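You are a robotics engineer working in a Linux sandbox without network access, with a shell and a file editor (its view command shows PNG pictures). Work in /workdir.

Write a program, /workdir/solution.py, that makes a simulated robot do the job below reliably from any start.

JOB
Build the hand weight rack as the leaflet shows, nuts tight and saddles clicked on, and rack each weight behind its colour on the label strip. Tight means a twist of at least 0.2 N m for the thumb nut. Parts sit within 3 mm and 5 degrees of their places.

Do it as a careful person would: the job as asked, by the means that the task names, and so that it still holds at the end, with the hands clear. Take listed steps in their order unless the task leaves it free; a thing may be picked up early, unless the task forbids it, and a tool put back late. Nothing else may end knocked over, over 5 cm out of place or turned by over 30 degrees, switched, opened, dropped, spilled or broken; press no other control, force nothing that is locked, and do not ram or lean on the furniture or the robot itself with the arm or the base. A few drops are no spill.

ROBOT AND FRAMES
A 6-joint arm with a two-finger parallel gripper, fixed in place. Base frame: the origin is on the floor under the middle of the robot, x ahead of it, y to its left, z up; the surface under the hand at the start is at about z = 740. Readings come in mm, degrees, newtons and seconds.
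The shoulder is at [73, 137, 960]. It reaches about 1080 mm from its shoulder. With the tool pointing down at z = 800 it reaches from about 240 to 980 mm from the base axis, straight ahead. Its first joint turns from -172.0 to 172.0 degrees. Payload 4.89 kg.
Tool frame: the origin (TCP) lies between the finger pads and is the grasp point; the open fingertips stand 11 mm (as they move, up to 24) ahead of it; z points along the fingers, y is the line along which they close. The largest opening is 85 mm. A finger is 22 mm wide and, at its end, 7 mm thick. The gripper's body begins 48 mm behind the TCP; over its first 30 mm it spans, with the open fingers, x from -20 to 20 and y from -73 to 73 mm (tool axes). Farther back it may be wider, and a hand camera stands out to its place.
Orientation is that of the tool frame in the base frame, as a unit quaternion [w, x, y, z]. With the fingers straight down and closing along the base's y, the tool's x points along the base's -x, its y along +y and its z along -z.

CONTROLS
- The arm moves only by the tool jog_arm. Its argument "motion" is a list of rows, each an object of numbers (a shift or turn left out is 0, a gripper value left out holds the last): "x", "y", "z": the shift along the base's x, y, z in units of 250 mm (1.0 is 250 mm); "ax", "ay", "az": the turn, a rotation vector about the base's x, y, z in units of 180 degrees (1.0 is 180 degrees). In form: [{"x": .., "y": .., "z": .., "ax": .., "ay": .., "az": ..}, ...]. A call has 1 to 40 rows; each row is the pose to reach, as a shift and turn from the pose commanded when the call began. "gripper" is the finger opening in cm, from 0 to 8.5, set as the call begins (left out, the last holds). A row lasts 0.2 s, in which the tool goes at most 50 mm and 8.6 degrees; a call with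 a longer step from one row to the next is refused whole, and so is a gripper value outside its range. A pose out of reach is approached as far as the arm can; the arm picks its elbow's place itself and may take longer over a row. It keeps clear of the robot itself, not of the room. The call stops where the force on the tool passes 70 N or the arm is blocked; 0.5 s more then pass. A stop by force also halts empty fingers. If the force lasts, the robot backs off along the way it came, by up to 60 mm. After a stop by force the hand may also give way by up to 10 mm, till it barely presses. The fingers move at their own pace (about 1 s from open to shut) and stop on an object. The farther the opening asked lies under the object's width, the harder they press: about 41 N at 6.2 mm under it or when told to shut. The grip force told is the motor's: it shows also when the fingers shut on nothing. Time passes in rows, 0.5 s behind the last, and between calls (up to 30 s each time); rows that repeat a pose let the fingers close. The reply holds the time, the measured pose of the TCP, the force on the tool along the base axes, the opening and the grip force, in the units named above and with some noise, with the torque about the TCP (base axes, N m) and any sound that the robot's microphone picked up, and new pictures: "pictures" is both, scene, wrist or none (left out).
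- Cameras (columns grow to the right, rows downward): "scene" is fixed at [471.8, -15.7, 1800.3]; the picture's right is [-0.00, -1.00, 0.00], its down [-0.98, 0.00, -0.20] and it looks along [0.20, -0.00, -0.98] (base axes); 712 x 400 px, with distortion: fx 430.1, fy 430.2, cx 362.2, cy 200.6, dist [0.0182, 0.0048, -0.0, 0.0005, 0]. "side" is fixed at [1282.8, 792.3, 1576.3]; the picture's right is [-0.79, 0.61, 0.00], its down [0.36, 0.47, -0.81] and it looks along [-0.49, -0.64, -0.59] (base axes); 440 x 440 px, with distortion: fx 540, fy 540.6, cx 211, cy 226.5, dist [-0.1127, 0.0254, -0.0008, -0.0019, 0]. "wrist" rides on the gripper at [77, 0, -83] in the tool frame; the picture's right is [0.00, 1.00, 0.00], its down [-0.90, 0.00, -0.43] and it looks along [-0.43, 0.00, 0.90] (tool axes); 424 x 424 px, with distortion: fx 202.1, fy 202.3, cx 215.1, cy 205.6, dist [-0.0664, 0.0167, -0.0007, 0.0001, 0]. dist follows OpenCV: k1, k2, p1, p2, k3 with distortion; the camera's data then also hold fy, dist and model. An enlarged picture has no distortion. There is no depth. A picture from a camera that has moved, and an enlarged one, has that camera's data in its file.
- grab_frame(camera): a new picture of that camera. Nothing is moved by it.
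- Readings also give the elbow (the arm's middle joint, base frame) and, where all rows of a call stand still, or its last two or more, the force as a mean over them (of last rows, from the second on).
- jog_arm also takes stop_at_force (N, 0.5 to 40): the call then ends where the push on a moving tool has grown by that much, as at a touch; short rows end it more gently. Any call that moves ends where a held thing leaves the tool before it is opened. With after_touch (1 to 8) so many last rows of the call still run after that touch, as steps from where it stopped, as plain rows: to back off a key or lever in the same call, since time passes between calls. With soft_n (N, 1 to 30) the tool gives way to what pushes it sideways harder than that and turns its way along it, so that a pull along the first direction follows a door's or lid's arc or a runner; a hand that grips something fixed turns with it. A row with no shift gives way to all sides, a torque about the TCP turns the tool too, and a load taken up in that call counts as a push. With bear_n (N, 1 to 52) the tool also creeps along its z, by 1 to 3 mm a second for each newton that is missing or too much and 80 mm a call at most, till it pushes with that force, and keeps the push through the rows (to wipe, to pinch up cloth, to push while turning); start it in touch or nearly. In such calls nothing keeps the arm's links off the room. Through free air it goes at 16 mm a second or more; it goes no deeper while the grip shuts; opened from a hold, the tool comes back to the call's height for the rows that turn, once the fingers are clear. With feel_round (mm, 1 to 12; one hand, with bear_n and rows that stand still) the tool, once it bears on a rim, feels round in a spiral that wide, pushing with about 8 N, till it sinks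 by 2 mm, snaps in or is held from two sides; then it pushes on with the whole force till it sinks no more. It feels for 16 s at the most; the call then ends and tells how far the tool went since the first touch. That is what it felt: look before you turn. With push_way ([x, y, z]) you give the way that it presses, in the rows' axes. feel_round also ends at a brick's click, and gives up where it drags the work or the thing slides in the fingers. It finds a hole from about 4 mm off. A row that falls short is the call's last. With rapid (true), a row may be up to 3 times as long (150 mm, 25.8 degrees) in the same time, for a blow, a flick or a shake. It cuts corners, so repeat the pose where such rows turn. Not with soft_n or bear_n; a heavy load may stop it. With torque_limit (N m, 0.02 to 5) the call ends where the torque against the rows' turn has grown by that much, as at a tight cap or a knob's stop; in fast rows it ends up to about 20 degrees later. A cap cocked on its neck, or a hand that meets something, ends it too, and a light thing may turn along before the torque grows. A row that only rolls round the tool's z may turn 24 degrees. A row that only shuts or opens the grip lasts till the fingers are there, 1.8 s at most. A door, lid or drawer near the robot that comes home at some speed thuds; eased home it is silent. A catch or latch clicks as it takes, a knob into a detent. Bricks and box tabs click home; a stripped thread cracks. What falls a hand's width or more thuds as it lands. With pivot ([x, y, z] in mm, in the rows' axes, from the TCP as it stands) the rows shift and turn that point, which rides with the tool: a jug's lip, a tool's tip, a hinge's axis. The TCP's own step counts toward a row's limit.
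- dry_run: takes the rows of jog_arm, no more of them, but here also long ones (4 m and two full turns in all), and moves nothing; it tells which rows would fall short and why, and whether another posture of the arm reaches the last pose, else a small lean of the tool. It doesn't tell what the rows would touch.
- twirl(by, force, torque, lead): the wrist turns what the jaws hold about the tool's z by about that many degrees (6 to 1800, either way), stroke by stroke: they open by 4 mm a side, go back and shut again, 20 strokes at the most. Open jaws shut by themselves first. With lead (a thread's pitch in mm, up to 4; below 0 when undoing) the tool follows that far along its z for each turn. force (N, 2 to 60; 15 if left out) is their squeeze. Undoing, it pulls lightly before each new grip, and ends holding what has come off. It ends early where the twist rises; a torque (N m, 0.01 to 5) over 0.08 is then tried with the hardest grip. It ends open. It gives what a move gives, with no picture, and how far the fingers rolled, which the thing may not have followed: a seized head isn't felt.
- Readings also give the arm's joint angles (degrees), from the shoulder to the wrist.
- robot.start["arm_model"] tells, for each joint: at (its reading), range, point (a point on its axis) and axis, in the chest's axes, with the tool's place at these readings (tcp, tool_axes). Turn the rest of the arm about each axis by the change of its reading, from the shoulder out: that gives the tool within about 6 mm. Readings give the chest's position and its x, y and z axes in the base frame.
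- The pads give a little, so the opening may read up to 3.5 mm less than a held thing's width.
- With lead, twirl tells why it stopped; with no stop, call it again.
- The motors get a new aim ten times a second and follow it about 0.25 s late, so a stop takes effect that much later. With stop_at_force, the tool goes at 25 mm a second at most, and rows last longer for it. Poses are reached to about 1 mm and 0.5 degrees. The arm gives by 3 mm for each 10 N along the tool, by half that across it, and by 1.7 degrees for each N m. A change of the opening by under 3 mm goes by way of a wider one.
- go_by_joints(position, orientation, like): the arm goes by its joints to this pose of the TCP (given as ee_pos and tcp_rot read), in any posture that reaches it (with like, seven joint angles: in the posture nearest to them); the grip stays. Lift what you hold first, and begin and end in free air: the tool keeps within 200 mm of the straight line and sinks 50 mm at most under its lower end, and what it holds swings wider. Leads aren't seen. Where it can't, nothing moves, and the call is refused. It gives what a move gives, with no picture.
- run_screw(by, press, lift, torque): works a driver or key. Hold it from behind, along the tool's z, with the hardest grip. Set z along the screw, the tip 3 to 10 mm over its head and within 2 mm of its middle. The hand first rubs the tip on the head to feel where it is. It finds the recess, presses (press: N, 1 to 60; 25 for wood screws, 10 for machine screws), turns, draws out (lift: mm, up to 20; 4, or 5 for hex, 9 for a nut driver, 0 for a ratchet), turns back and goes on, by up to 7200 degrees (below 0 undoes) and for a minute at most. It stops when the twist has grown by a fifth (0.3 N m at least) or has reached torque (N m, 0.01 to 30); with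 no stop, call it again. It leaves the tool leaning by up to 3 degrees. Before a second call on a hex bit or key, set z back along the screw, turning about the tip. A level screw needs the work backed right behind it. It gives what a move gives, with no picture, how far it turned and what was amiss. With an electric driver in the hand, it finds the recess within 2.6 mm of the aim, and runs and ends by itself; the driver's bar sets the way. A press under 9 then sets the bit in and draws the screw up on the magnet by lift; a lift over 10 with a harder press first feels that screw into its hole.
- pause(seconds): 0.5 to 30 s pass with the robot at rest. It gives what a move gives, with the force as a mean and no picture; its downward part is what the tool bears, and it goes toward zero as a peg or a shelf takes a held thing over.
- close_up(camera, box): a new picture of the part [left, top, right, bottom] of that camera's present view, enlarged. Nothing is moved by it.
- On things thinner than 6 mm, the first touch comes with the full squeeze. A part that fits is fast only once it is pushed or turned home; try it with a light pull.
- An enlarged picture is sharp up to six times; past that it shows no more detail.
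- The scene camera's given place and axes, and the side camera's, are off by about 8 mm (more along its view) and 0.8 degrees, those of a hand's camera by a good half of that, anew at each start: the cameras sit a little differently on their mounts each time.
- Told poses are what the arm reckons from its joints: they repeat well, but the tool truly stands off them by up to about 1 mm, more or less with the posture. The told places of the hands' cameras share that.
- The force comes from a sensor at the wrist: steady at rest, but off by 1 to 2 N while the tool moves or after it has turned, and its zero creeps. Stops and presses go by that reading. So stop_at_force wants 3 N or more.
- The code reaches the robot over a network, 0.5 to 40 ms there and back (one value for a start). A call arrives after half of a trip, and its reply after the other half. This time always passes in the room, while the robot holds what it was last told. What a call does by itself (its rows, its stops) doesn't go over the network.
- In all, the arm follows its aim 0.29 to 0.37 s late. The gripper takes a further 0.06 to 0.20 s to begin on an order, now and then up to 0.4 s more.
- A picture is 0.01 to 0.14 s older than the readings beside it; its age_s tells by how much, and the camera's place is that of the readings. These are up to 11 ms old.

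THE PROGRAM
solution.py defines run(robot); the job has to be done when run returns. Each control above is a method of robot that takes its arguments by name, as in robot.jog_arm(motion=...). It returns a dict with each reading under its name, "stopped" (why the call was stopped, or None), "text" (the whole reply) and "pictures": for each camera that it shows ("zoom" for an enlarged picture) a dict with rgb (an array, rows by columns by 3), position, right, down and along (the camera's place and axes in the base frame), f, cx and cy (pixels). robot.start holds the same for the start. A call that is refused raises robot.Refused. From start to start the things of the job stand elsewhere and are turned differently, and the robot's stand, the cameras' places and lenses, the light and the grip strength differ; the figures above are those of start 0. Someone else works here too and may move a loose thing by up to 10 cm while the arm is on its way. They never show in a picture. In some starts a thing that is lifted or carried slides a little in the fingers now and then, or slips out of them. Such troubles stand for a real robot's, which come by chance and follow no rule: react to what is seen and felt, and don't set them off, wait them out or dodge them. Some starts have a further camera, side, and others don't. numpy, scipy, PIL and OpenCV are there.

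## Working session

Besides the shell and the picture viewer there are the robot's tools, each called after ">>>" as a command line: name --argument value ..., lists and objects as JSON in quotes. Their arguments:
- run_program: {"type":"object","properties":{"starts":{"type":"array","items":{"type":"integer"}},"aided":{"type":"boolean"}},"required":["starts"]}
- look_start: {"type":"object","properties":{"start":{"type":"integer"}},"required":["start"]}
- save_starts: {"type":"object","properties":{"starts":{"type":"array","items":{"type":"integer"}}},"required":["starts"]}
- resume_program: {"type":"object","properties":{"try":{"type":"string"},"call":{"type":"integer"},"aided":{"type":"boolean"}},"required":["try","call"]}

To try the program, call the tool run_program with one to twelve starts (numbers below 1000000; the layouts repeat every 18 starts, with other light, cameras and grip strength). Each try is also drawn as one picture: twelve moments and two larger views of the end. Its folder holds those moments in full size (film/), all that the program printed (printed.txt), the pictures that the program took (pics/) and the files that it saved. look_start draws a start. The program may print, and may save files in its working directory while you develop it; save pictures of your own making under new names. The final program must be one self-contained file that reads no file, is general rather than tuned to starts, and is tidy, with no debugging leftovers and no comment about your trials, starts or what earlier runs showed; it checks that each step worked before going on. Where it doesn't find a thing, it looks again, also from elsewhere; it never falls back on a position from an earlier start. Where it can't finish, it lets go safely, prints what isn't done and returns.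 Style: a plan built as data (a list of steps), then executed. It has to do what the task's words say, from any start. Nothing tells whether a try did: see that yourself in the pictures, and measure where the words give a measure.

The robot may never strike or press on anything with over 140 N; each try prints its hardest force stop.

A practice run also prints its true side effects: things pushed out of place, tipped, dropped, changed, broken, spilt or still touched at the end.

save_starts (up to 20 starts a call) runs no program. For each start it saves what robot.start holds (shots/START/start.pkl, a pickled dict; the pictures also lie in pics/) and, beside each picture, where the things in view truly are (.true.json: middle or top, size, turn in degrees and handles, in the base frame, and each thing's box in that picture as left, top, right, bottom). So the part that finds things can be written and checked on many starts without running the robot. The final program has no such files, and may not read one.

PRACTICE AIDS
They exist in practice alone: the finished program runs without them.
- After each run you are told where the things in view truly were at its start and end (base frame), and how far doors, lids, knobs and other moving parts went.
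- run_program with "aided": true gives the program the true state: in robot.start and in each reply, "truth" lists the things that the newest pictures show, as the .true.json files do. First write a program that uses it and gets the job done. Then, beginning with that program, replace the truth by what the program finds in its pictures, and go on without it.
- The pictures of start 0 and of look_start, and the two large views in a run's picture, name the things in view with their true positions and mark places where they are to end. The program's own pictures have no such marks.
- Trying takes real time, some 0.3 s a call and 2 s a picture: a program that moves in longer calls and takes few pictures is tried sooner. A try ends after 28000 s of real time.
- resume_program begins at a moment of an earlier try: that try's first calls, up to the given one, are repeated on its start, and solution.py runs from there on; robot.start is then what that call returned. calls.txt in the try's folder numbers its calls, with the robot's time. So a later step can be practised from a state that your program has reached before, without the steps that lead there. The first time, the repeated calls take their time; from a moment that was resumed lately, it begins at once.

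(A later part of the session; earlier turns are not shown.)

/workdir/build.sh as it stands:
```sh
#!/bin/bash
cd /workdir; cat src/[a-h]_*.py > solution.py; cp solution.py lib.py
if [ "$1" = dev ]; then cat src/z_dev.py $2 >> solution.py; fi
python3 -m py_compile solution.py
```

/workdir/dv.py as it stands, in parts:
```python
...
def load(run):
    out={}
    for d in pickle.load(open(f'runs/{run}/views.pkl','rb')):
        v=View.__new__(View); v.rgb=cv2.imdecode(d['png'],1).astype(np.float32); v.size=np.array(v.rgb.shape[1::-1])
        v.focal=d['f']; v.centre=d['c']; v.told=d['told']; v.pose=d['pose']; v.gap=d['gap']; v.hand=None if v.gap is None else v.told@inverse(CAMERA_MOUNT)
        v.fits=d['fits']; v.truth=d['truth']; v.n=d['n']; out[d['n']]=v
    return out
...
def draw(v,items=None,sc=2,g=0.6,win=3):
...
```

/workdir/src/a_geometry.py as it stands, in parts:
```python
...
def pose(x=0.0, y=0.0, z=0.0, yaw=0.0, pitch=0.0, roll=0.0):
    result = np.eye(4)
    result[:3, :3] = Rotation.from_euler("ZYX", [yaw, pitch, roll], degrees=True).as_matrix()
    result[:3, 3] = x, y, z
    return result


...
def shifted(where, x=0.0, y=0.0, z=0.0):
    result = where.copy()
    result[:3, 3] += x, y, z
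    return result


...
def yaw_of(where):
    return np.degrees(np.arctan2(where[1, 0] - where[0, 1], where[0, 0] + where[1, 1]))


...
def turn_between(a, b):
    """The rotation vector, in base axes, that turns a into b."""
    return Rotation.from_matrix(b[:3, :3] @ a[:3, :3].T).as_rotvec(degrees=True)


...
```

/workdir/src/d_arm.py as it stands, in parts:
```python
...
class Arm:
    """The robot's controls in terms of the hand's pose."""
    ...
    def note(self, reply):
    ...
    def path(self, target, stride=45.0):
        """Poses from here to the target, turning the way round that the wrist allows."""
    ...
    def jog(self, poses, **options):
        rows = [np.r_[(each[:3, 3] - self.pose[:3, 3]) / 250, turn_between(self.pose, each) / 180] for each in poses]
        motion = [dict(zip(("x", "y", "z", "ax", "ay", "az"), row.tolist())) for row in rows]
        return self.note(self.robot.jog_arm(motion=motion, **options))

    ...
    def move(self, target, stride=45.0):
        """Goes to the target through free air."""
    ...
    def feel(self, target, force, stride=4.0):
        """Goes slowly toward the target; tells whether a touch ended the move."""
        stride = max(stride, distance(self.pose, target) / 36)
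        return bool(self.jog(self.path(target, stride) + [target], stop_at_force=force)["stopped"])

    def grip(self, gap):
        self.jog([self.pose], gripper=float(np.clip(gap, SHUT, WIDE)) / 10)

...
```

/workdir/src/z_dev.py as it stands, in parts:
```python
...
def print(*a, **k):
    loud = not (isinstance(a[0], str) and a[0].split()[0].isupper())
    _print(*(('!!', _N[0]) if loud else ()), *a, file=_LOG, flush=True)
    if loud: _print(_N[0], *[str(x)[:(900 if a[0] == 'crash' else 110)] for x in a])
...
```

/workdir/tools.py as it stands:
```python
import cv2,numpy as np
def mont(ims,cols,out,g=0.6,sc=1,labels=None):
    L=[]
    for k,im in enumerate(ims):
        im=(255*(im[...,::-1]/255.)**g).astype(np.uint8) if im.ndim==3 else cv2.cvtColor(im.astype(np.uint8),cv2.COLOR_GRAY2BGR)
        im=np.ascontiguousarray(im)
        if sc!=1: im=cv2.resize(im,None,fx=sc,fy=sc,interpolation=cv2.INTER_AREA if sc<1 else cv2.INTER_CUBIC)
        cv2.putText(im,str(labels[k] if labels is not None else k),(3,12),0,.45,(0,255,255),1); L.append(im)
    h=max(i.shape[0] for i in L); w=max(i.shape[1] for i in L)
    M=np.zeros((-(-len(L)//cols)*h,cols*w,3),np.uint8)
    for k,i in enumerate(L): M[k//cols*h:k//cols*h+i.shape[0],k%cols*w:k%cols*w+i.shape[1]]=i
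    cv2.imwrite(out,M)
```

View /workdir/v/a.png

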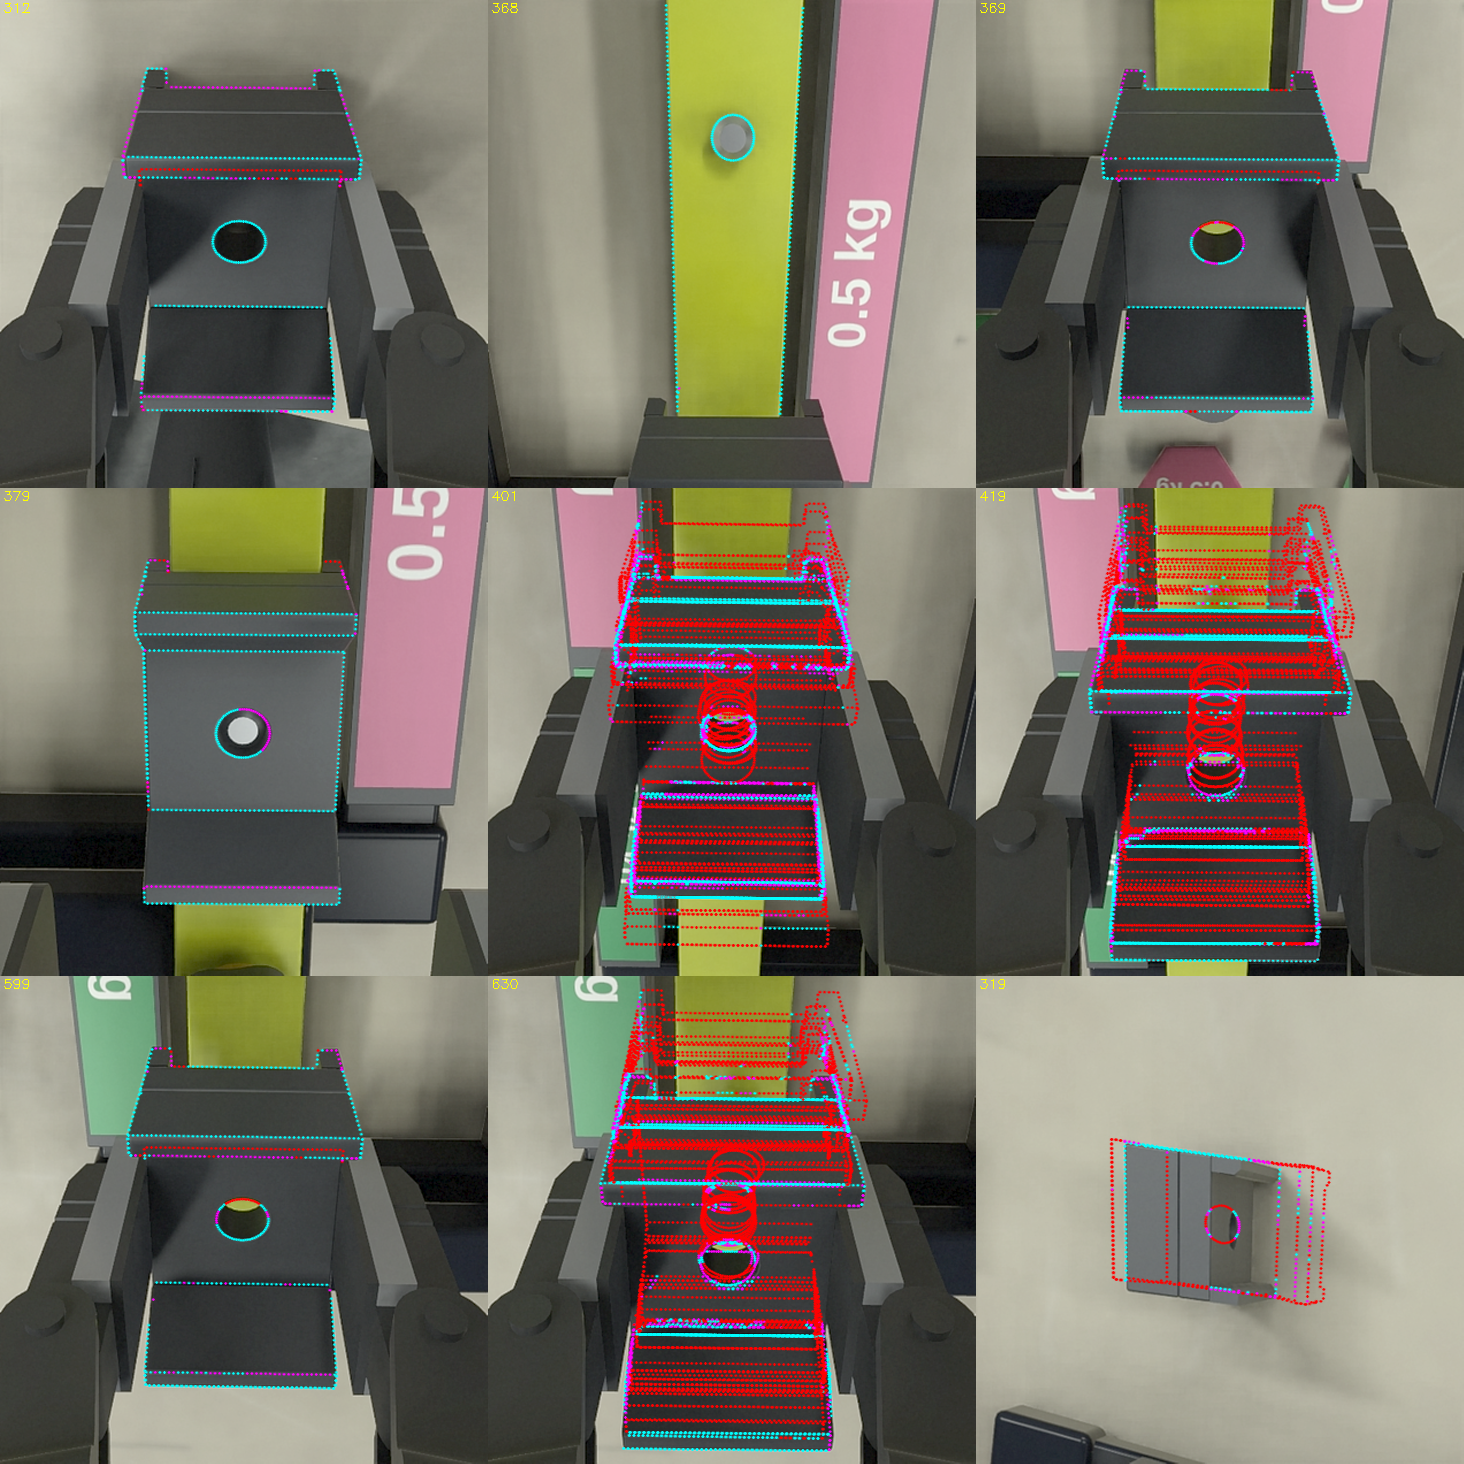

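```bash
cd /workdir && ls runs/007_start12/pics | head -8; python3 - <<'EOF'
import os,glob,re,numpy as np
np.set_printoptions(precision=2, suppress=True, linewidth=200)
r='runs/007_start12'
calls=[l.split() for l in open(r+'/calls.txt')]
cu=[(int(c[0]),float(c[1])) for c in calls if c[3]=='close_up']
ps=sorted(glob.glob(r+'/pics/*zoom*.png'),key=lambda p:int(re.findall(r'\d+',os.path.basename(p))[0]))
print(len(cu),len(ps))
t=np.array([os.path.getmtime(p) for p in ps]); n=np.array([c[0] for c in cu]); s=np.array([c[1] for c in cu])
dt,dn,ds=np.diff(t),np.diff(n),np.diff(s)
print('pic only',np.median(dt[dn==1]))
for k in np.argsort(-ds)[:3]: print(n[k],dn[k],ds[k],dt[k])
for a,b in ((0,70),(70,240),(302,600),(600,1267)):
    m=(ds<100)&(n[1:]>a)&(n[1:]<=b); print(a,b,np.linalg.lstsq(np.c_[np.ones(m.sum()),ds[m]],dt[m],rcond=None)[0],dt[m].sum(),ds[m].sum())
# settle behaviour
L=[l for l in open(r+'/log.txt') if l.startswith('JOG') and 'settle' in l]
for l in L[20:50]: print(re.sub(r'\s+',' ',l.split('gap')[0].replace('settle move','')))
EOF
```

```text
000_scene.json
000_scene.png
000_side.json
000_side.png
000_wrist.json
000_wrist.png
001_zoom.json
001_zoom.png
377 377
pic only 0.0
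289 13 183.10000000000002 0.0
256 10 177.4 0.0
1005 24 41.5 0.0
0 70 [0. 0.] 0.0 53.60000000000001
70 240 [0. 0.] 0.0 167.5
302 600 [0. 0.] 0.0 407.4999999999999
600 1267 [0. 0.] 0.0 942.3000000000002
JOG 181 mount [ 602. -248. 850.] y49 t0 by [-0.12 0.04 0.26] err [ 0.22 -0.04 0.14] [-0.06 -0.34 -0.1 ] 
JOG 182 mount [ 602. -248. 850.] y49 t0 by [-0.22 0.04 -0.14] err [ 0.12 -0.04 0.14] [-0. -0.19 -0.1 ] 
JOG 183 mount [ 602. -248. 850.] y49 t1 by [-0.12 0.04 -0.14] err [ 0.22 -0.04 0.04] [0.22 0.42 0. ] 
JOG 184 mount [ 603. -248. 850.] y50 t0 by [-0.22 0.04 -0.04] err [ 0.42 -0.04 -0.16] [-0. -0.19 0.41] 
JOG 185 mount [ 602. -249. 850.] y49 t1 by [-0.42 0.04 0.16] err [-0.38 -0.24 -0.46] [-0.09 0.28 -0.1 ] 
JOG 207 take [ 554. -164. 786.] y45 t0 by [ 0.32 -0.31 0.05] err [-0.12 -0.79 -0.15] [-0.11 0.2 -0.08] 
JOG 208 take [ 554. -163. 786.] y45 t0 by [0.12 0.79 0.15] err [ 0.48 0.21 -0.35] [-0.11 0.2 0.43] 
JOG 209 take [ 554. -163. 786.] y45 t0 by [-0.48 -0.21 0.35] err [ 0.38 0.21 -0.25] [ 0.11 -0.33 -0.08] 
JOG 210 take [ 553. -164. 786.] y45 t0 by [-0.38 -0.21 0.25] err [-0.72 -0.29 -0.05] [-0.06 0.09 -0.08] 
JOG 211 take [ 554. -163. 786.] y45 t0 by [0.72 0.29 0.05] err [0.28 0.21 0.05] [-0.06 0.09 -0.08] 
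JOG 213 take [ 554. -163. 767.] y45 t0 by [ 0.22 0.19 -0.55] err [-0.02 -0.09 0.05] [ 0.11 -0.33 -0.08] 
JOG 214 take [ 554. -163. 767.] y45 t0 by [ 0.02 0.09 -0.05] err [-0.12 -0.09 0.05] [-0.02 -0.01 0.17] 
JOG 226 mount [ 681. -316. 850.] y50 t0 by [ 0.22 -0.5 -22.28] err [ 0.08 -0.3 -0.32] [ 0.13 -0.33 -0.04] 
JOG 227 mount [ 681. -316. 849.] y50 t0 by [-0.08 0.3 0.32] err [ 0.08 -0.3 -0.52] [-0. 0.23 -0.05] 
JOG 228 mount [ 681. -316. 850.] y50 t0 by [-0.08 0.3 0.52] err [-0.12 0.4 0.28] [-0. 0.23 -0.05] 
JOG 229 mount [ 681. -316. 850.] y50 t0 by [ 0.12 -0.4 -0.28] err [ 0.08 -0.1 0.08] [ 0.13 -0.33 -0.04] 
JOG 230 mount [ 681. -316. 850.] y50 t0 by [-0.08 0.1 -0.08] err [ 0.18 -0. -0.02] [-0. 0.23 0.47] 
JOG 231 mount [ 681. -316. 850.] y50 t1 by [-0.18 0. 0.02] err [ 0.18 -0. -0.22] [-0.33 -0.42 -0.04] 
JOG 257 mount [ 714. -118. 851.] y49 t1 by [ -0.33 -0.72 -21.4 ] err [-0.37 0.32 0.1 ] [ 0.06 -0.16 -0.19] 
JOG 258 mount [ 714. -119. 850.] y50 t1 by [ 0.37 -0.32 -0.1 ] err [ 0.13 -0.58 -0. ] [ 0.06 -0.16 0.32] 
JOG 259 mount [ 714. -118. 850.] y49 t0 by [-0.13 0.58 0. ] err [-0.07 0.12 -0. ] [-0.08 0.16 -0.08] 
JOG 278 take [748. -50. 789.] y-69 t0 by [-0.19 -0.07 -0.25] err [0.19 0.17 0.35] [-0.06 -0.1 -0.34] 
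JOG 279 take [747. -50. 788.] y-69 t0 by [-0.19 -0.17 -0.35] err [-0.61 0.07 -0.25] [-0.06 -0.1 0.16] 
JOG 280 take [748. -50. 788.] y-69 t0 by [ 0.61 -0.07 0.25] err [0.19 0.27 0.15] [-0.06 -0.1 0.16] 
JOG 282 take [748. -50. 767.] y-69 t0 by [-0.29 0.83 0.15] err [ 0.09 0.27 -0.05] [ 0.42 -0.01 -0.34] 
JOG 283 take [748. -49. 767.] y-69 t0 by [-0.09 -0.27 0.05] err [0.09 0.47 0.05] [-0.06 -0.1 0.16] 
JOG 290 mount [ 569. -446. 850.] y-58 t0 by [ 0.53 0.12 -21.76] err [0.47 0.28 0.06] [0.32 0.31 0.27] 
JOG 291 mount [ 569. -446. 850.] y-58 t1 by [-0.47 -0.28 -0.06] err [ 0.27 0.58 -0.14] [-0.01 -0.29 -0.24] 
JOG 292 mount [ 568. -447. 850.] y-58 t1 by [-0.27 -0.58 0.14] err [-0.13 -1.02 -0.14] [-0.14 0.18 0.27] 
JOG 293 mount [ 568. -446. 850.] y-58 t1 by [0.13 1.02 0.14] err [-0.43 -0.02 -0.14] [-0.14 0.18 0.27] 
```

```bash
cd /workdir && cat > x1.py <<'EOF'

def _run(robot):
    arm=Arm(robot)
    def T(name,f):
        t=time.time(); r=f(); print('TIME',name,'%.1f'%(time.time()-t), r.get('time_s')); return r
    T('pause',lambda:robot.pause(seconds=5))
    T('zoom',lambda:robot.close_up(camera='wrist',box=[100,100,200,200]))
    T('zoom1',lambda:robot.close_up(camera='wrist',box=[0,0,424,424]))
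    T('grab',lambda:robot.grab_frame(camera='wrist'))
    T('jog1',lambda:robot.jog_arm(motion=[{'z':0.01}]))
    T('jog20',lambda:robot.jog_arm(motion=[{'z':-0.01*k,'az':0.01*k} for k in range(1,21)]))
    for key,step,n in (('x',0.15/250,20),('y',-0.15/250,14),('z',0.15/250,10),('az',0.1/180,12),('ay',0.1/180,12)):
        for k in range(n):
            arm.note(robot.jog_arm(motion=[{key:step}]))
            print('Q',key,arm.pose[:3,3],turn_between(pose(yaw=36),arm.pose),arm.reading['joint angles'])
EOF
./build.sh dev x1.py
```

```text
(no output)
```

>>> run_program --starts '[12]' --aided true

```text
start 12: the program ran to its end; ended at 74 s after 74 calls; force stops 0; side effects: none; picture: runs/008_start12/film.png
truly, at the start (base frame, mm): hand weight rack frame middle [629.0, -272.0, 780.0], turned -131.0 degrees; rack rail middle [554.0, -164.0, 751.0], turned -135.0 degrees; rack rail middle [509.0, -130.0, 751.0], turned -137.0 degrees; label strip middle [538.0, 0.0, 747.0], turned -133.0 degrees; vinyl hand weight middle [855.0, 38.0, 761.0], turned -38.0 degrees; vinyl hand weight middle [721.0, 137.0, 761.0], turned -44.0 degrees; vinyl hand weight middle [862.0, -72.0, 764.0], turned -39.0 degrees; vinyl hand weight middle [779.0, 76.0, 764.0], turned -49.0 degrees; thumb nut middle [692.0, 21.0, 749.0], turned -135.0 degrees; rack saddle middle [316.0, -270.0, 754.0], turned 128.0 degrees; rack saddle middle [363.0, -367.0, 754.0], turned -121.0 degrees; rack saddle middle [426.0, -417.0, 754.0], turned -114.0 degrees; rack saddle middle [548.0, -550.0, 754.0], turned -116.0 degrees; thumb nut middle [747.0, -50.0, 749.0], turned -141.0 degrees; rack saddle middle [198.0, -396.0, 754.0], turned -118.0 degrees; rack saddle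 middle [252.0, -322.0, 754.0], turned -158.0 degrees
truly, at the end (base frame, mm): hand weight rack frame middle [629.0, -272.0, 780.0], turned -131.0 degrees; rack rail middle [554.0, -164.0, 751.0], turned -135.0 degrees; rack rail middle [509.0, -130.0, 751.0], turned -137.0 degrees; label strip middle [538.0, 0.0, 747.0], turned -133.0 degrees; vinyl hand weight middle [855.0, 38.0, 761.0], turned -38.0 degrees; vinyl hand weight middle [721.0, 137.0, 761.0], turned -44.0 degrees; vinyl hand weight middle [862.0, -72.0, 764.0], turned -39.0 degrees; vinyl hand weight middle [779.0, 76.0, 764.0], turned -49.0 degrees; thumb nut middle [692.0, 21.0, 749.0], turned -135.0 degrees; rack saddle middle [316.0, -270.0, 754.0], turned 128.0 degrees; rack saddle middle [363.0, -367.0, 754.0], turned -121.0 degrees; rack saddle middle [426.0, -417.0, 754.0], turned -114.0 degrees; rack saddle middle [548.0, -550.0, 754.0], turned -116.0 degrees; thumb nut middle [747.0, -50.0, 749.0], turned -141.0 degrees; rack saddle middle [198.0, -396.0, 754.0], turned -118.0 degrees; rack saddle middle [252.0, -322.0, 754.0], turned -158.0 degrees
```

```bash
cd /workdir; grep -E "^(TIME|Q)" runs/008_start12/log.txt | tr -s ' ' | cut -d']' -f1,2
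```

```text
TIME pause 2.4 5.5
TIME zoom 1.3 None
TIME zoom1 0.5 None
TIME grab 0.6 None
TIME jog1 0.5 6.5
TIME jog20 2.3 11.3
Q x [606.2 138.6 980.4] [-0.07 0.22 -0.25
Q x [606.2 138.6 980.4] [-0.07 0.22 -0.25
Q x [606.2 138.6 980.4] [-0.07 0.22 -0.25
Q x [606.2 138.6 980.4] [-0.07 0.22 -0.25
Q x [606.2 138.6 980.4] [-0.07 0.22 -0.25
Q x [606.2 138.6 980.4] [-0.07 0.22 -0.25
Q x [606.2 138.6 980.4] [-0.07 0.22 -0.25
Q x [606.2 138.6 980.4] [-0.07 0.22 -0.25
Q x [606.2 138.6 980.4] [-0.07 0.22 -0.25
Q x [606.9 138.8 980.3] [-0.07 0.22 -0.11
Q x [606.9 138.7 980.3] [-0.07 0.22 -0.25
Q x [606.9 138.7 980.3] [-0.07 0.22 -0.25
Q x [606.9 138.7 980.3] [-0.07 0.22 -0.25
Q x [606.9 138.7 980.3] [-0.07 0.22 -0.25
Q x [606.9 138.7 980.3] [-0.07 0.22 -0.25
Q x [606.9 138.7 980.3] [-0.07 0.22 -0.25
Q x [606.9 138.7 980.3] [-0.07 0.22 -0.25
Q x [607.9 138.4 980.5] [-0.07 0.22 -0.25
Q x [607.9 138.4 980.6] [-0.07 0.22 -0.25
Q x [607.9 138.4 980.6] [-0.07 0.22 -0.25
Q y [607.9 138.4 980.6] [-0.07 0.22 -0.25
Q y [607.9 138.4 980.6] [-0.07 0.22 -0.25
Q y [607.9 138.4 980.6] [-0.07 0.22 -0.25
Q y [607.9 138.4 980.6] [-0.07 0.22 -0.25
Q y [607.9 138.4 980.6] [-0.07 0.22 -0.25
Q y [607.9 138.4 980.6] [-0.07 0.22 -0.25
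Q y [607.9 137.9 980.6] [-0.07 0.22 -0.25
Q y [607.8 137.9 980.6] [-0.07 0.22 -0.25
Q y [607.8 137.9 980.6] [-0.07 0.22 -0.25
Q y [607.9 137.9 980.6] [-0.07 0.22 -0.25
Q y [607.9 137.9 980.6] [-0.07 0.22 -0.25
Q y [607.9 137.9 980.6] [-0.07 0.22 -0.25
Q y [608.4 136.9 980.4] [-0.07 0.22 -0.25
Q y [608.4 136.9 980.4] [-0.07 0.22 -0.25
Q z [608.4 136.9 980.4] [-0.07 0.22 -0.25
Q z [608.4 136.9 980.4] [-0.07 0.22 -0.25
Q z [608.4 136.9 980.4] [-0.07 0.22 -0.25
Q z [608.4 136.9 980.4] [-0.07 0.22 -0.25
Q z [608.4 136.9 980.4] [-0.07 0.22 -0.25
Q z [608.4 136.9 980.4] [-0.07 0.22 -0.25
Q z [608.2 136.9 981.6] [-0.07 0.22 -0.25
Q z [608.2 136.9 981.6] [-0.07 0.22 -0.25
Q z [608.2 136.9 981.6] [-0.07 0.22 -0.25
Q z [608.2 136.9 981.6] [-0.07 0.22 -0.25
Q az [608.2 136.9 981.6] [-0.07 0.22 -0.25
Q az [608.2 136.9 981.6] [-0.07 0.22 -0.25
Q az [608.2 136.9 981.7] [-0.07 0.22 0.36
Q az [608.2 136.9 981.7] [-0.07 0.22 0.25
Q az [608.2 136.9 981.6] [-0.07 0.22 0.25
Q az [608.2 136.9 981.7] [-0.07 0.22 0.25
Q az [608.2 136.9 981.7] [-0.07 0.22 0.25
Q az [608.2 136.9 981.7] [-0.07 0.22 0.83
Q az [608.2 136.9 981.7] [-0.07 0.22 0.83
Q az [608.2 136.9 981.7] [-0.07 0.22 0.83
Q az [608.2 136.9 981.7] [-0.07 0.22 0.83
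Q az [608.2 136.9 981.7] [-0.07 0.22 0.83
Q ay [608.2 136.9 981.7] [-0.07 0.22 0.83
Q ay [608.2 136.9 981.7] [-0.07 0.22 1.34
Q ay [608.2 136.9 981.7] [-0.07 0.22 1.34
Q ay [608.2 136.9 981.7] [-0.07 0.22 1.34
Q ay [608.2 136.9 981.7] [-0.07 0.22 1.34
Q ay [608.2 136.9 981.5] [-0.25 0.76 1.45
Q ay [608.3 137. 981.7] [-0.25 0.76 1.45
Q ay [608.3 137. 981.7] [-0.25 0.76 1.45
Q ay [608.3 137. 981.7] [-0.25 0.76 1.45
Q ay [608.3 137. 981.7] [-0.25 0.76 1.45
Q ay [608.2 137. 981.7] [0.16 1.38 1.45
Q ay [608.1 137. 981.7] [0.16 1.38 1.45
```

```bash
cd /workdir
cat > x2.py <<'EOF'

def _run(robot):
    arm=Arm(robot)
    def say(t): _print(t,arm.snapped,arm.pose[:3,3],turn_between(pose(yaw=-130.6),arm.pose),arm.reading['contact_force'],arm.reading['ft_torque'])
    say('start')
    arm.jog([arm.pose]*8,bear_n=20); say('bear20')
    arm.note(robot.pause(seconds=2)); say('pause')
    for d in ((-.5,.5),(-.5,.5),(-.5,-.5),(-.5,-.5),(.5,-.5),(.5,.5),(.5,.5),(.5,.5)):
        if arm.snapped: break
        arm.jog([shifted(arm.pose,*d)]*3,bear_n=20); say(d)
    arm.jog([arm.pose]*8,bear_n=2); say('bear2')
    for k in range(4):
        arm.jog([shifted(arm.pose,z=1.5)]*3); say('pull')
EOF
./build.sh dev x2.py
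```

```text
(no output)
```

>>> resume_program --try "007_start12" --call 408

```text
start 12: the program ran to its end; ended at 816 s after 15 calls; force stops 0; side effects: hw saddle7 is still touched; picture: runs/009_start12/film.png
truly, at the start (base frame, mm): hand weight rack frame middle [629.0, -272.0, 780.0], turned -131.0 degrees; rack rail middle [554.0, -164.0, 751.0], turned -135.0 degrees; rack rail middle [509.0, -130.0, 751.0], turned -137.0 degrees; label strip middle [538.0, 0.0, 747.0], turned -133.0 degrees; vinyl hand weight middle [855.0, 38.0, 761.0], turned -38.0 degrees; vinyl hand weight middle [721.0, 137.0, 761.0], turned -44.0 degrees; vinyl hand weight middle [862.0, -72.0, 764.0], turned -39.0 degrees; vinyl hand weight middle [779.0, 76.0, 764.0], turned -49.0 degrees; thumb nut middle [692.0, 21.0, 749.0], turned -135.0 degrees; rack saddle middle [316.0, -270.0, 754.0], turned 128.0 degrees; rack saddle middle [363.0, -367.0, 754.0], turned -121.0 degrees; rack saddle middle [426.0, -417.0, 754.0], turned -114.0 degrees; rack saddle middle [548.0, -550.0, 754.0], turned -116.0 degrees; thumb nut middle [747.0, -50.0, 749.0], turned -141.0 degrees; rack saddle middle [198.0, -396.0, 754.0], turned -118.0 degrees; rack saddle middle [252.0, -322.0, 754.0], turned -158.0 degrees
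truly, at the end (base frame, mm): hand weight rack frame middle [628.0, -272.0, 780.0], turned -131.0 degrees; rack rail middle [681.0, -317.0, 801.0], turned -131.0 degrees; rack rail middle [602.0, -249.0, 801.0], turned -131.0 degrees; label strip middle [575.0, -226.0, 765.0], turned -131.0 degrees; vinyl hand weight middle [855.0, 38.0, 761.0], turned -38.0 degrees; vinyl hand weight middle [721.0, 137.0, 761.0], turned -44.0 degrees; vinyl hand weight middle [862.0, -72.0, 764.0], turned -39.0 degrees; vinyl hand weight middle [779.0, 76.0, 764.0], turned -49.0 degrees; thumb nut middle [714.0, -119.0, 815.0], turned -160.0 degrees; rack saddle middle [672.0, -167.0, 813.0], turned -130.0 degrees; rack saddle middle [363.0, -367.0, 754.0], turned -121.0 degrees; rack saddle middle [426.0, -417.0, 754.0], turned -114.0 degrees; rack saddle middle [548.0, -550.0, 754.0], turned -116.0 degrees; thumb nut middle [569.0, -447.0, 815.0], turned -161.0 degrees; rack saddle middle [429.0, -278.0, 766.0], turned -122.0 degrees; rack saddle middle [252.0, -322.0, 754.0], turned -158.0 degrees
start False [ 625.3 -221.2  831.1] [ 0.07 -0.98 -0.11] [-1.1, -0.8, -0.9] [-0.05, 0.02, -0.01]
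bear20 False [ 625.4 -221.1  826.2] [-0.19 -0.97 -0.11] [-3.3, 0.3, 20.8] [-0.08, 0.34, 0.01]
pause False [ 625.6 -221.3  826.2] [-0.19 -0.97 -0.11] [-2.8, -0.2, 21.1] [-0.06, 0.31, 0.03]
(-0.5, 0.5) False [ 625.6 -221.2  826.2] [-0.19 -0.97 -0.11] [-2.7, -2.2, 20.3] [-0.07, 0.33, 0.04]
(-0.5, 0.5) False [ 625.5 -221.2  826.2] [-0.14 -1.07 -0.11] [-0.3, -1.5, 20.0] [-0.02, 0.26, 0.01]
(-0.5, -0.5) False [ 625.4 -221.2  826.2] [-0.14 -1.07 -0.11] [-0.5, -1.4, 20.1] [-0.01, 0.27, 0.02]
(-0.5, -0.5) False [ 625.2 -221.3  826.2] [-0.09 -1.18 -0.11] [1.4, 1.5, 20.1] [0.01, 0.23, 0.0]
(0.5, -0.5) False [ 625.2 -221.4  826.2] [-0.03 -1.02 -0.11] [-0.7, 0.9, 20.5] [0.0, 0.3, 0.01]
(0.5, 0.5) False [ 625.2 -221.5  826.2] [-0.03 -1.02 -0.11] [-0.4, 0.7, 18.2] [-0.01, 0.26, 0.01]
(0.5, 0.5) False [ 625.4 -221.3  826.2] [-0.19 -0.97 -0.11] [-2.4, -2.3, 18.2] [0.0, 0.22, 0.04]
(0.5, 0.5) False [ 625.6 -221.2  826.1] [-0.19 -0.97 -0.11] [-3.0, -2.3, 20.4] [0.01, 0.24, 0.02]
bear2 False [ 625.  -220.8  826.3] [-0.03 -1.02 -0.11] [-0.5, -2.6, 2.3] [-0.06, 0.08, 0.02]
pull False [ 625.1 -220.7  826.6] [-0.03 -1.02 -0.11] [-2.4, -3.8, -1.4] [-0.07, 0.02, 0.01]
pull False [ 625.3 -220.9  828.1] [-0.03 -1.02 -0.11] [0.3, -2.9, -2.0] [-0.07, 0.02, 0.02]
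pull False [ 625.5 -220.8  829.2] [-0.03 -1.02 -0.11] [-1.8, -3.5, -2.0] [-0.14, 0.05, 0.01]
pull False [ 625.  -220.7  830.5] [-0.03 -1.02 -0.11] [0.8, -3.0, -2.1] [-0.1, 0.04, 0.02]
```

```bash
cd /workdir && cat > x2.py <<'EOF'

def _run(robot):
    arm=Arm(robot)
    def say(t): _print(t,arm.snapped,arm.pose[:3,3],arm.reading['contact_force'],arm.reading['ft_torque'],arm.reading['time_s'])
    arm.jog([arm.pose]*8,bear_n=12); say('bear12')
    arm.jog([arm.pose]*4,bear_n=1); say('bear1')
    arm.grip(44); say('open')
    p=arm.pose
    arm.move(shifted(p,z=30)); arm.grip(0); say('shut')
    arm.move(shifted(p,z=17))
    for f in (5,10,20,30,45):
        if arm.snapped: break
        arm.jog([arm.pose]*8,bear_n=f); say(f)
EOF
./build.sh dev x2.py
```

```text
(no output)
```

>>> resume_program --try "007_start12" --call 408

```text
start 12: the program ran to its end; ended at 813 s after 11 calls; force stops 0; side effects: hw saddle7 is still touched; picture: runs/010_start12/film.png
truly, at the start (base frame, mm): hand weight rack frame middle [629.0, -272.0, 780.0], turned -131.0 degrees; rack rail middle [554.0, -164.0, 751.0], turned -135.0 degrees; rack rail middle [509.0, -130.0, 751.0], turned -137.0 degrees; label strip middle [538.0, 0.0, 747.0], turned -133.0 degrees; vinyl hand weight middle [855.0, 38.0, 761.0], turned -38.0 degrees; vinyl hand weight middle [721.0, 137.0, 761.0], turned -44.0 degrees; vinyl hand weight middle [862.0, -72.0, 764.0], turned -39.0 degrees; vinyl hand weight middle [779.0, 76.0, 764.0], turned -49.0 degrees; thumb nut middle [692.0, 21.0, 749.0], turned -135.0 degrees; rack saddle middle [316.0, -270.0, 754.0], turned 128.0 degrees; rack saddle middle [363.0, -367.0, 754.0], turned -121.0 degrees; rack saddle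 middle [426.0, -417.0, 754.0], turned -114.0 degrees; rack saddle middle [548.0, -550.0, 754.0], turned -116.0 degrees; thumb nut middle [747.0, -50.0, 749.0], turned -141.0 degrees; rack saddle middle [198.0, -396.0, 754.0], turned -118.0 degrees; rack saddle middle [252.0, -322.0, 754.0], turned -158.0 degrees
truly, at the end (base frame, mm): hand weight rack frame middle [628.0, -272.0, 780.0], turned -131.0 degrees; rack rail middle [681.0, -317.0, 801.0], turned -131.0 degrees; rack rail middle [602.0, -249.0, 801.0], turned -131.0 degrees; label strip middle [575.0, -226.0, 765.0], turned -131.0 degrees; vinyl hand weight middle [855.0, 38.0, 761.0], turned -38.0 degrees; vinyl hand weight middle [721.0, 137.0, 761.0], turned -44.0 degrees; vinyl hand weight middle [862.0, -72.0, 764.0], turned -39.0 degrees; vinyl hand weight middle [779.0, 76.0, 764.0], turned -49.0 degrees; thumb nut middle [714.0, -119.0, 815.0], turned -160.0 degrees; rack saddle middle [672.0, -167.0, 813.0], turned -130.0 degrees; rack saddle middle [363.0, -367.0, 754.0], turned -121.0 degrees; rack saddle middle [426.0, -417.0, 754.0], turned -114.0 degrees; rack saddle middle [548.0, -550.0, 754.0], turned -116.0 degrees; thumb nut middle [569.0, -447.0, 815.0], turned -161.0 degrees; rack saddle middle [429.0, -278.0, 766.0], turned -122.0 degrees; rack saddle middle [252.0, -322.0, 754.0], turned -158.0 degrees
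bear12 False [ 625.3 -221.   826.3] [-1.6, -0.8, 11.7] [-0.13, 0.26, 0.01] 794.8
bear1 False [ 625.  -220.8  826.6] [-0.5, -1.9, 0.5] [-0.13, 0.07, 0.03] 796.4
open False [ 625.4 -220.7  825.5] [0.1, 0.5, 0.1] [-0.06, 0.02, 0.0] 797.7
shut False [ 625.  -220.7  855.7] [0.1, -0.1, -0.4] [0.01, 0.02, -0.01] 800.5
5 False [ 626.1 -220.7  838.2] [1.0, 1.4, 4.9] [-0.02, -0.01, 0.03] 804.0
10 False [ 626.4 -220.9  838.1] [-1.8, 1.1, 9.1] [0.0, 0.1, 0.0] 806.3
20 False [ 626.6 -220.9  838. ] [-2.9, 0.4, 20.3] [-0.06, 0.16, 0.02] 808.6
30 False [ 627.  -221.2  837.9] [-2.6, 3.0, 31.0] [-0.04, 0.24, -0.01] 810.9
45 False [ 627.  -221.2  837.8] [-5.5, 4.9, 44.5] [-0.02, 0.31, -0.02] 813.3
```

```bash
cd /workdir && grep -E "^CALL.*'gripper': 0.0|^STEP|^PLACED s" runs/007_start12/log.txt | sed -n '/STEP saddle 1/,$p' | cut -c1-72; grep -E "^JOG.*(take grip.*gap 3[23]|insert lower)" runs/007_start12/log.txt | awk '$2>300' | tr -s ' ' | cut -d' ' -f2,4,7-11 | tr '\n' ';'; grep -E "^FIT.*take examine saddle" runs/007_start12/log.txt | cut -d' ' -f2 | tr '\n' ','
```

```text
STEP saddle 1 on the front rail call 302 frame [ 628.23 -271.16  740.26]
CALL 311 jog_arm {'gripper': 0.0} t 648.7 [197.6, -396.5, 766.2] F [0.0,
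CALL 363 jog_arm {'gripper': 0.0} t 735.5 [316.2, -270.2, 766.6] F [-0.3
PLACED saddle 1 on the front rail 0.90 [-0.71  0.21 -0.82] [0.18 0.31 0.
STEP saddle 2 on the front rail call 379 frame [ 628.23 -271.16  740.26]
CALL 395 jog_arm {'gripper': 0.0} t 777.6 [349.5, -467.0, 767.3] F [-0.1
CALL 521 jog_arm {'gripper': 0.0} t 953.4 [363.5, -367.0, 765.9] F [-0.3
PLACED saddle 2 on the front rail 0.91 [ 0.63  0.1  -1.01] [ 0.05 -0.35 
STEP saddle 3 on the front rail call 537 frame [ 628.23 -271.16  740.26]
CALL 549 jog_arm {'gripper': 0.0} t 986.7 [426.4, -417.0, 766.1] F [-0.1
PLACED saddle 3 on the front rail 0.89 [ 0.97 -0.06 -1.05] [-0.06 -0.43 
STEP saddle 4 on the front rail call 577 frame [ 628.23 -271.16  740.26]
CALL 593 jog_arm {'gripper': 0.0} t 1037.6 [293.1, -422.6, 766.6] F [0.1
CALL 711 jog_arm {'gripper': 0.0} t 1197.5 [351.4, -467.1, 767.4] F [-0.
CALL 828 jog_arm {'gripper': 0.0} t 1363.4 [348.9, -465.8, 766.8] F [0.1
CALL 949 jog_arm {'gripper': 0.0} t 1527.9 [351.1, -465.8, 766.9] F [-0.
CALL 1067 jog_arm {'gripper': 0.0} t 1699.5 [350.3, -467.3, 766.9] F [0.
CALL 1172 jog_arm {'gripper': 0.0} t 1839.5 [353.4, -448.2, 766.3] F [0.
311 take 197. -396. 766.] y-118 t0;363 take 316. -270. 767.] y-52 t0;376 lower 672. -167. 825.] y49 t0;395 take 349. -467. 767.] y-123 t0;408 lower 625. -221. 831.] y-131 t1;426 lower 627. -218. 824.] y-131 t8;444 lower 627. -219. 815.] y-131 t22;462 lower 627. -219. 813.] y-131 t24;521 take 363. -366. 766.] y-121 t0;534 lower 625. -221. 825.] y-131 t0;549 take 426. -416. 766.] y-114 t0;562 lower 578. -275. 830.] y-131 t1;574 lower 578. -275. 825.] y-131 t1;593 take 293. -422. 767.] y-151 t0;606 lower 531. -330. 831.] y-131 t0;618 lower 532. -328. 833.] y-130 t0;637 lower 534. -326. 823.] y-131 t8;655 lower 533. -329. 813.] y-131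 t19;711 take 351. -466. 767.] y-133 t0;720 lower 533. -329. 837.] y-130 t1;731 lower 533. -329. 837.] y-131 t1;750 lower 534. -328. 834.] y-131 t1;769 lower 533. -328. 834.] y-130 t0;828 take 349. -465. 767.] y-100 t0;841 lower 533. -327. 833.] y-131 t0;852 lower 534. -327. 833.] y-131 t0;871 lower 536. -325. 823.] y-131 t7;889 lower 534. -329. 814.] y-131 t17;949 take 351. -465. 767.] y-124 t0;962 lower 534. -327. 837.] y-131 t0;974 lower 534. -327. 837.] y-131 t0;993 lower 534. -327. 834.] y-131 t1;1012 lower 535. -327. 834.] y-131 t1;1067 take 350. -467. 767.] y-100 t0;1080 lower 534. -328. 833.] y-130 t0;1092 lower 534. -328. 833.] y-131 t0;1111 lower 536. -326. 828.] y-131 t9;1172 take 353. -448. 766.] y-101 t0;1186 lower 535. -327. 832.] y-131 t0;1198 lower 536. -326. 832.] y-131 t0;1211 lower 535. -326. 832.] y-131 t0;1231 lower 535. -326. 822.] y-131 t3;305,312,348,364,384,396,507,522,541,550,581,594,700,712,813,829,932,950,1056,1068,1160,1173,
```

```bash
cd /workdir && python3 - <<'EOF'
from dv import *
V=load('007_start12')
ns=[348,507,541,305,384,581,364,522,550,312,396,594]
mont([draw(V[n],[],sc=.62,g=.45) for n in ns],6,'v/a.png',1,1,ns)
EOF
ls runs/002_start0/pics runs/003_start12/pics | head -50 | tr '\n' ' '
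```

```text
runs/002_start0/pics: 000_scene.json 000_scene.png 000_side.json 000_side.png 000_wrist.json 000_wrist.png 001_zoom.json 001_zoom.png 002_zoom.json 002_zoom.png 003_zoom.json 003_zoom.png 004_zoom.json 004_zoom.png 005_zoom.json 005_zoom.png 006_zoom.json 006_zoom.png 007_zoom.json 007_zoom.png 008_zoom.json 008_zoom.png 009_zoom.json 009_zoom.png 010_zoom.json 010_zoom.png 011_zoom.json 011_zoom.png  runs/003_start12/pics: 000_scene.json 000_scene.png 000_side.json 000_side.png 000_wrist.json 000_wrist.png 001_zoom.json 001_zoom.png 002_zoom.json 002_zoom.png 003_zoom.json 003_zoom.png 004_zoom.json 004_zoom.png 005_zoom.json 005_zoom.png 006_zoom.json 006_zoom.png 007_zoom.json 
```

View /workdir/v/a.png

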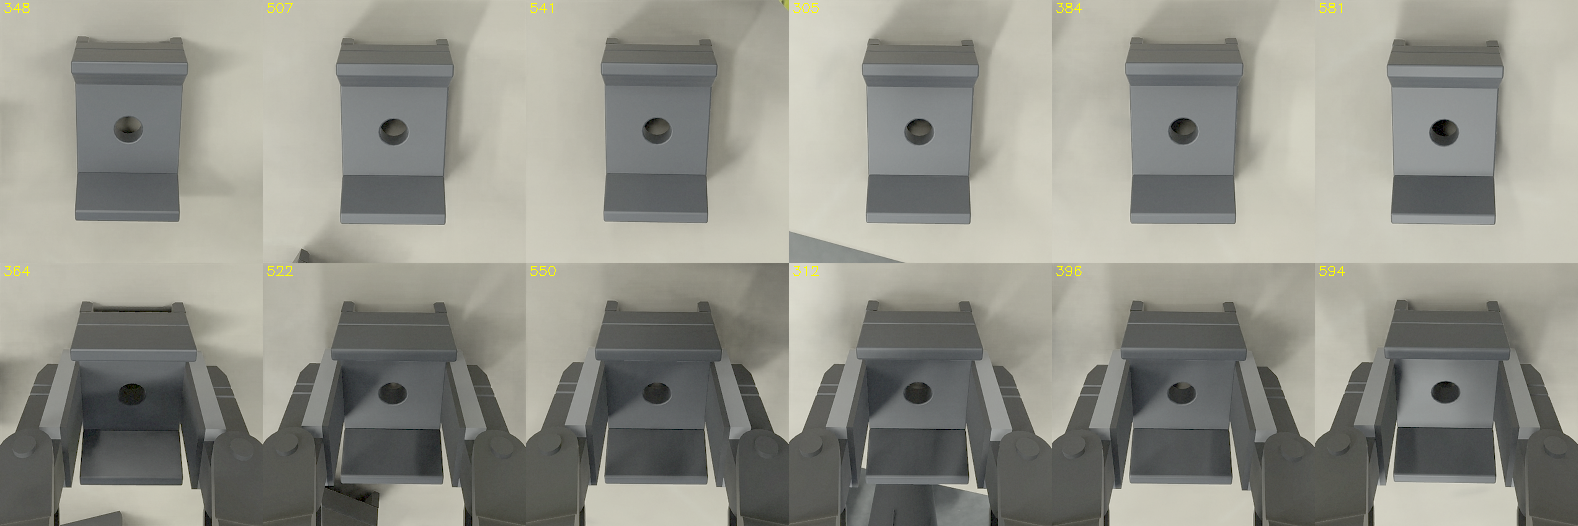

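```bash
cd /workdir && cat > x2.py <<'EOF'

def _run(robot):
    arm=Arm(robot)
    def say(t): _print(t,arm.snapped,arm.pose[:3,3],turn_between(pose(yaw=yaw_of(arm.pose)),arm.pose)[:2],'%.1f'%yaw_of(arm.pose),arm.reading['contact_force'])
    def trial(name,p):
        arm.move(shifted(p,z=14)); arm.move(shifted(p,z=14))
        arm.feel(shifted(p,z=-3),6,2); say(name+' feel')
        if arm.snapped: return True
        arm.jog([arm.pose]*5,bear_n=12,feel_round=2) if arm.pose[2,3]>p[2,3]+2 else None
        arm.jog([arm.pose]*6,bear_n=15); say(name+' bear')
        if arm.snapped: return True
        arm.jog([arm.pose]*4,bear_n=1)
        arm.move(shifted(arm.pose,z=3))
        arm.feel(shifted(arm.pose,z=-7),12,4); say(name+' tap')
        if arm.snapped: return True
        arm.move(shifted(p,z=40))
    p=pose(625.2,-221.5,826.2,-130.6)
    arm.move(shifted(arm.pose,z=8))
    q=p@pose(y=104)
    done=trial('same',p)
    if not done:
        arm.move(shifted(q,z=40)); done=trial('back',q)
    if not done:
        q=p@pose(yaw=180); arm.move(shifted(q,z=40)); done=trial('turned',q)
    arm.jog([arm.pose]*4,bear_n=1)
    for k in range(3):
        arm.jog([shifted(arm.pose,z=1.5)]*2); say('pull')
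EOF
./build.sh dev x2.py
```

```text
(no output)
```

>>> resume_program --try "007_start12" --call 408

```text
start 12: the program ran to its end; ended at 846 s after 35 calls; force stops 0; side effects: hw saddle7 is still touched; picture: runs/011_start12/film.png
truly, at the start (base frame, mm): hand weight rack frame middle [629.0, -272.0, 780.0], turned -131.0 degrees; rack rail middle [554.0, -164.0, 751.0], turned -135.0 degrees; rack rail middle [509.0, -130.0, 751.0], turned -137.0 degrees; label strip middle [538.0, 0.0, 747.0], turned -133.0 degrees; vinyl hand weight middle [855.0, 38.0, 761.0], turned -38.0 degrees; vinyl hand weight middle [721.0, 137.0, 761.0], turned -44.0 degrees; vinyl hand weight middle [862.0, -72.0, 764.0], turned -39.0 degrees; vinyl hand weight middle [779.0, 76.0, 764.0], turned -49.0 degrees; thumb nut middle [692.0, 21.0, 749.0], turned -135.0 degrees; rack saddle middle [316.0, -270.0, 754.0], turned 128.0 degrees; rack saddle middle [363.0, -367.0, 754.0], turned -121.0 degrees; rack saddle middle [426.0, -417.0, 754.0], turned -114.0 degrees; rack saddle middle [548.0, -550.0, 754.0], turned -116.0 degrees; thumb nut middle [747.0, -50.0, 749.0], turned -141.0 degrees; rack saddle middle [198.0, -396.0, 754.0], turned -118.0 degrees; rack saddle middle [252.0, -322.0, 754.0], turned -158.0 degrees
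truly, at the end (base frame, mm): hand weight rack frame middle [628.0, -272.0, 780.0], turned -131.0 degrees; rack rail middle [681.0, -317.0, 801.0], turned -131.0 degrees; rack rail middle [602.0, -249.0, 801.0], turned -131.0 degrees; label strip middle [575.0, -226.0, 765.0], turned -131.0 degrees; vinyl hand weight middle [855.0, 38.0, 761.0], turned -38.0 degrees; vinyl hand weight middle [721.0, 137.0, 761.0], turned -44.0 degrees; vinyl hand weight middle [862.0, -72.0, 764.0], turned -39.0 degrees; vinyl hand weight middle [779.0, 76.0, 764.0], turned -49.0 degrees; thumb nut middle [714.0, -119.0, 815.0], turned -160.0 degrees; rack saddle middle [672.0, -167.0, 813.0], turned -130.0 degrees; rack saddle middle [363.0, -367.0, 754.0], turned -121.0 degrees; rack saddle middle [426.0, -417.0, 754.0], turned -114.0 degrees; rack saddle middle [548.0, -550.0, 754.0], turned -116.0 degrees; thumb nut middle [569.0, -447.0, 815.0], turned -161.0 degrees; rack saddle middle [429.0, -278.0, 766.0], turned -122.0 degrees; rack saddle middle [252.0, -322.0, 754.0], turned -158.0 degrees
same feel False [ 625.1 -221.7  826.4] [-0.11 -0.3 ] -130.7 [0.2, -0.5, 0.7]
same bear False [ 625.3 -221.8  826.3] [-0.11 -0.3 ] -130.7 [-2.3, 1.3, 14.4]
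same tap False [ 625.4 -221.7  826. ] [-0.11 -0.3 ] -130.7 [-1.4, 1.1, 10.0]
back feel False [ 704.4 -289.6  826.3] [0.06 0.15] -130.7 [0.2, -0.1, 0.9]
back bear False [ 704.5 -289.7  826.2] [ 0.05 -0.1 ] -130.7 [-3.3, 2.2, 14.6]
back tap False [ 704.4 -289.7  826.3] [-0.  0.] -130.7 [-2.0, 1.2, 8.7]
turned feel False [ 625.3 -221.9  826.3] [ 0.26 -0.01] 49.1 [-0.1, 0.1, 1.1]
turned bear False [ 625.5 -222.   826.2] [ 0.15 -0.06] 49.0 [-2.6, 2.3, 16.1]
turned tap False [ 625.3 -222.   826.3] [ 0.15 -0.06] 49.0 [-2.0, 1.2, 9.8]
pull False [ 625.8 -221.5  865.6] [-0.1  -0.05] 49.2 [-0.4, -0.1, -0.2]
pull False [ 626.2 -221.4  867.1] [-0.1  -0.05] 49.2 [-0.2, 0.0, -0.2]
pull False [ 626.1 -221.4  868.5] [-0.1  -0.05] 49.2 [-0.6, -0.3, -0.2]
```

```bash
cd /workdir && cat > x2.py <<'EOF'

def _run(robot):
    arm=Arm(robot)
    def say(t): _print(t,arm.snapped,arm.pose[:3,3],arm.reading['contact_force'])
    def trial(name,p):
        arm.move(shifted(p,z=40)); arm.move(shifted(p,z=12))
        arm.feel(shifted(p,z=-3),6,2); say(name+' feel')
        if arm.snapped: return True
        arm.jog([arm.pose]*5,bear_n=12,feel_round=2) if arm.pose[2,3]>p[2,3]+2 else None
        arm.jog([arm.pose]*6,bear_n=20); say(name+' bear')
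        if arm.snapped: return True
        arm.move(shifted(p,z=40))
    p=pose(625.2,-221.7,826.2,-130.6)
    arm.move(shifted(arm.pose,z=35))
    for name,x,y in (('b3',72,104),('b1',-72,104),('f3',72,0),('f4',144,0),('b4',144,104)):
        if trial(name,p@pose(x,y)): break
    for k in range(3):
        arm.jog([shifted(arm.pose,z=1.5)]*2); say('pull')
EOF
./build.sh dev x2.py
```

```text
(no output)
```

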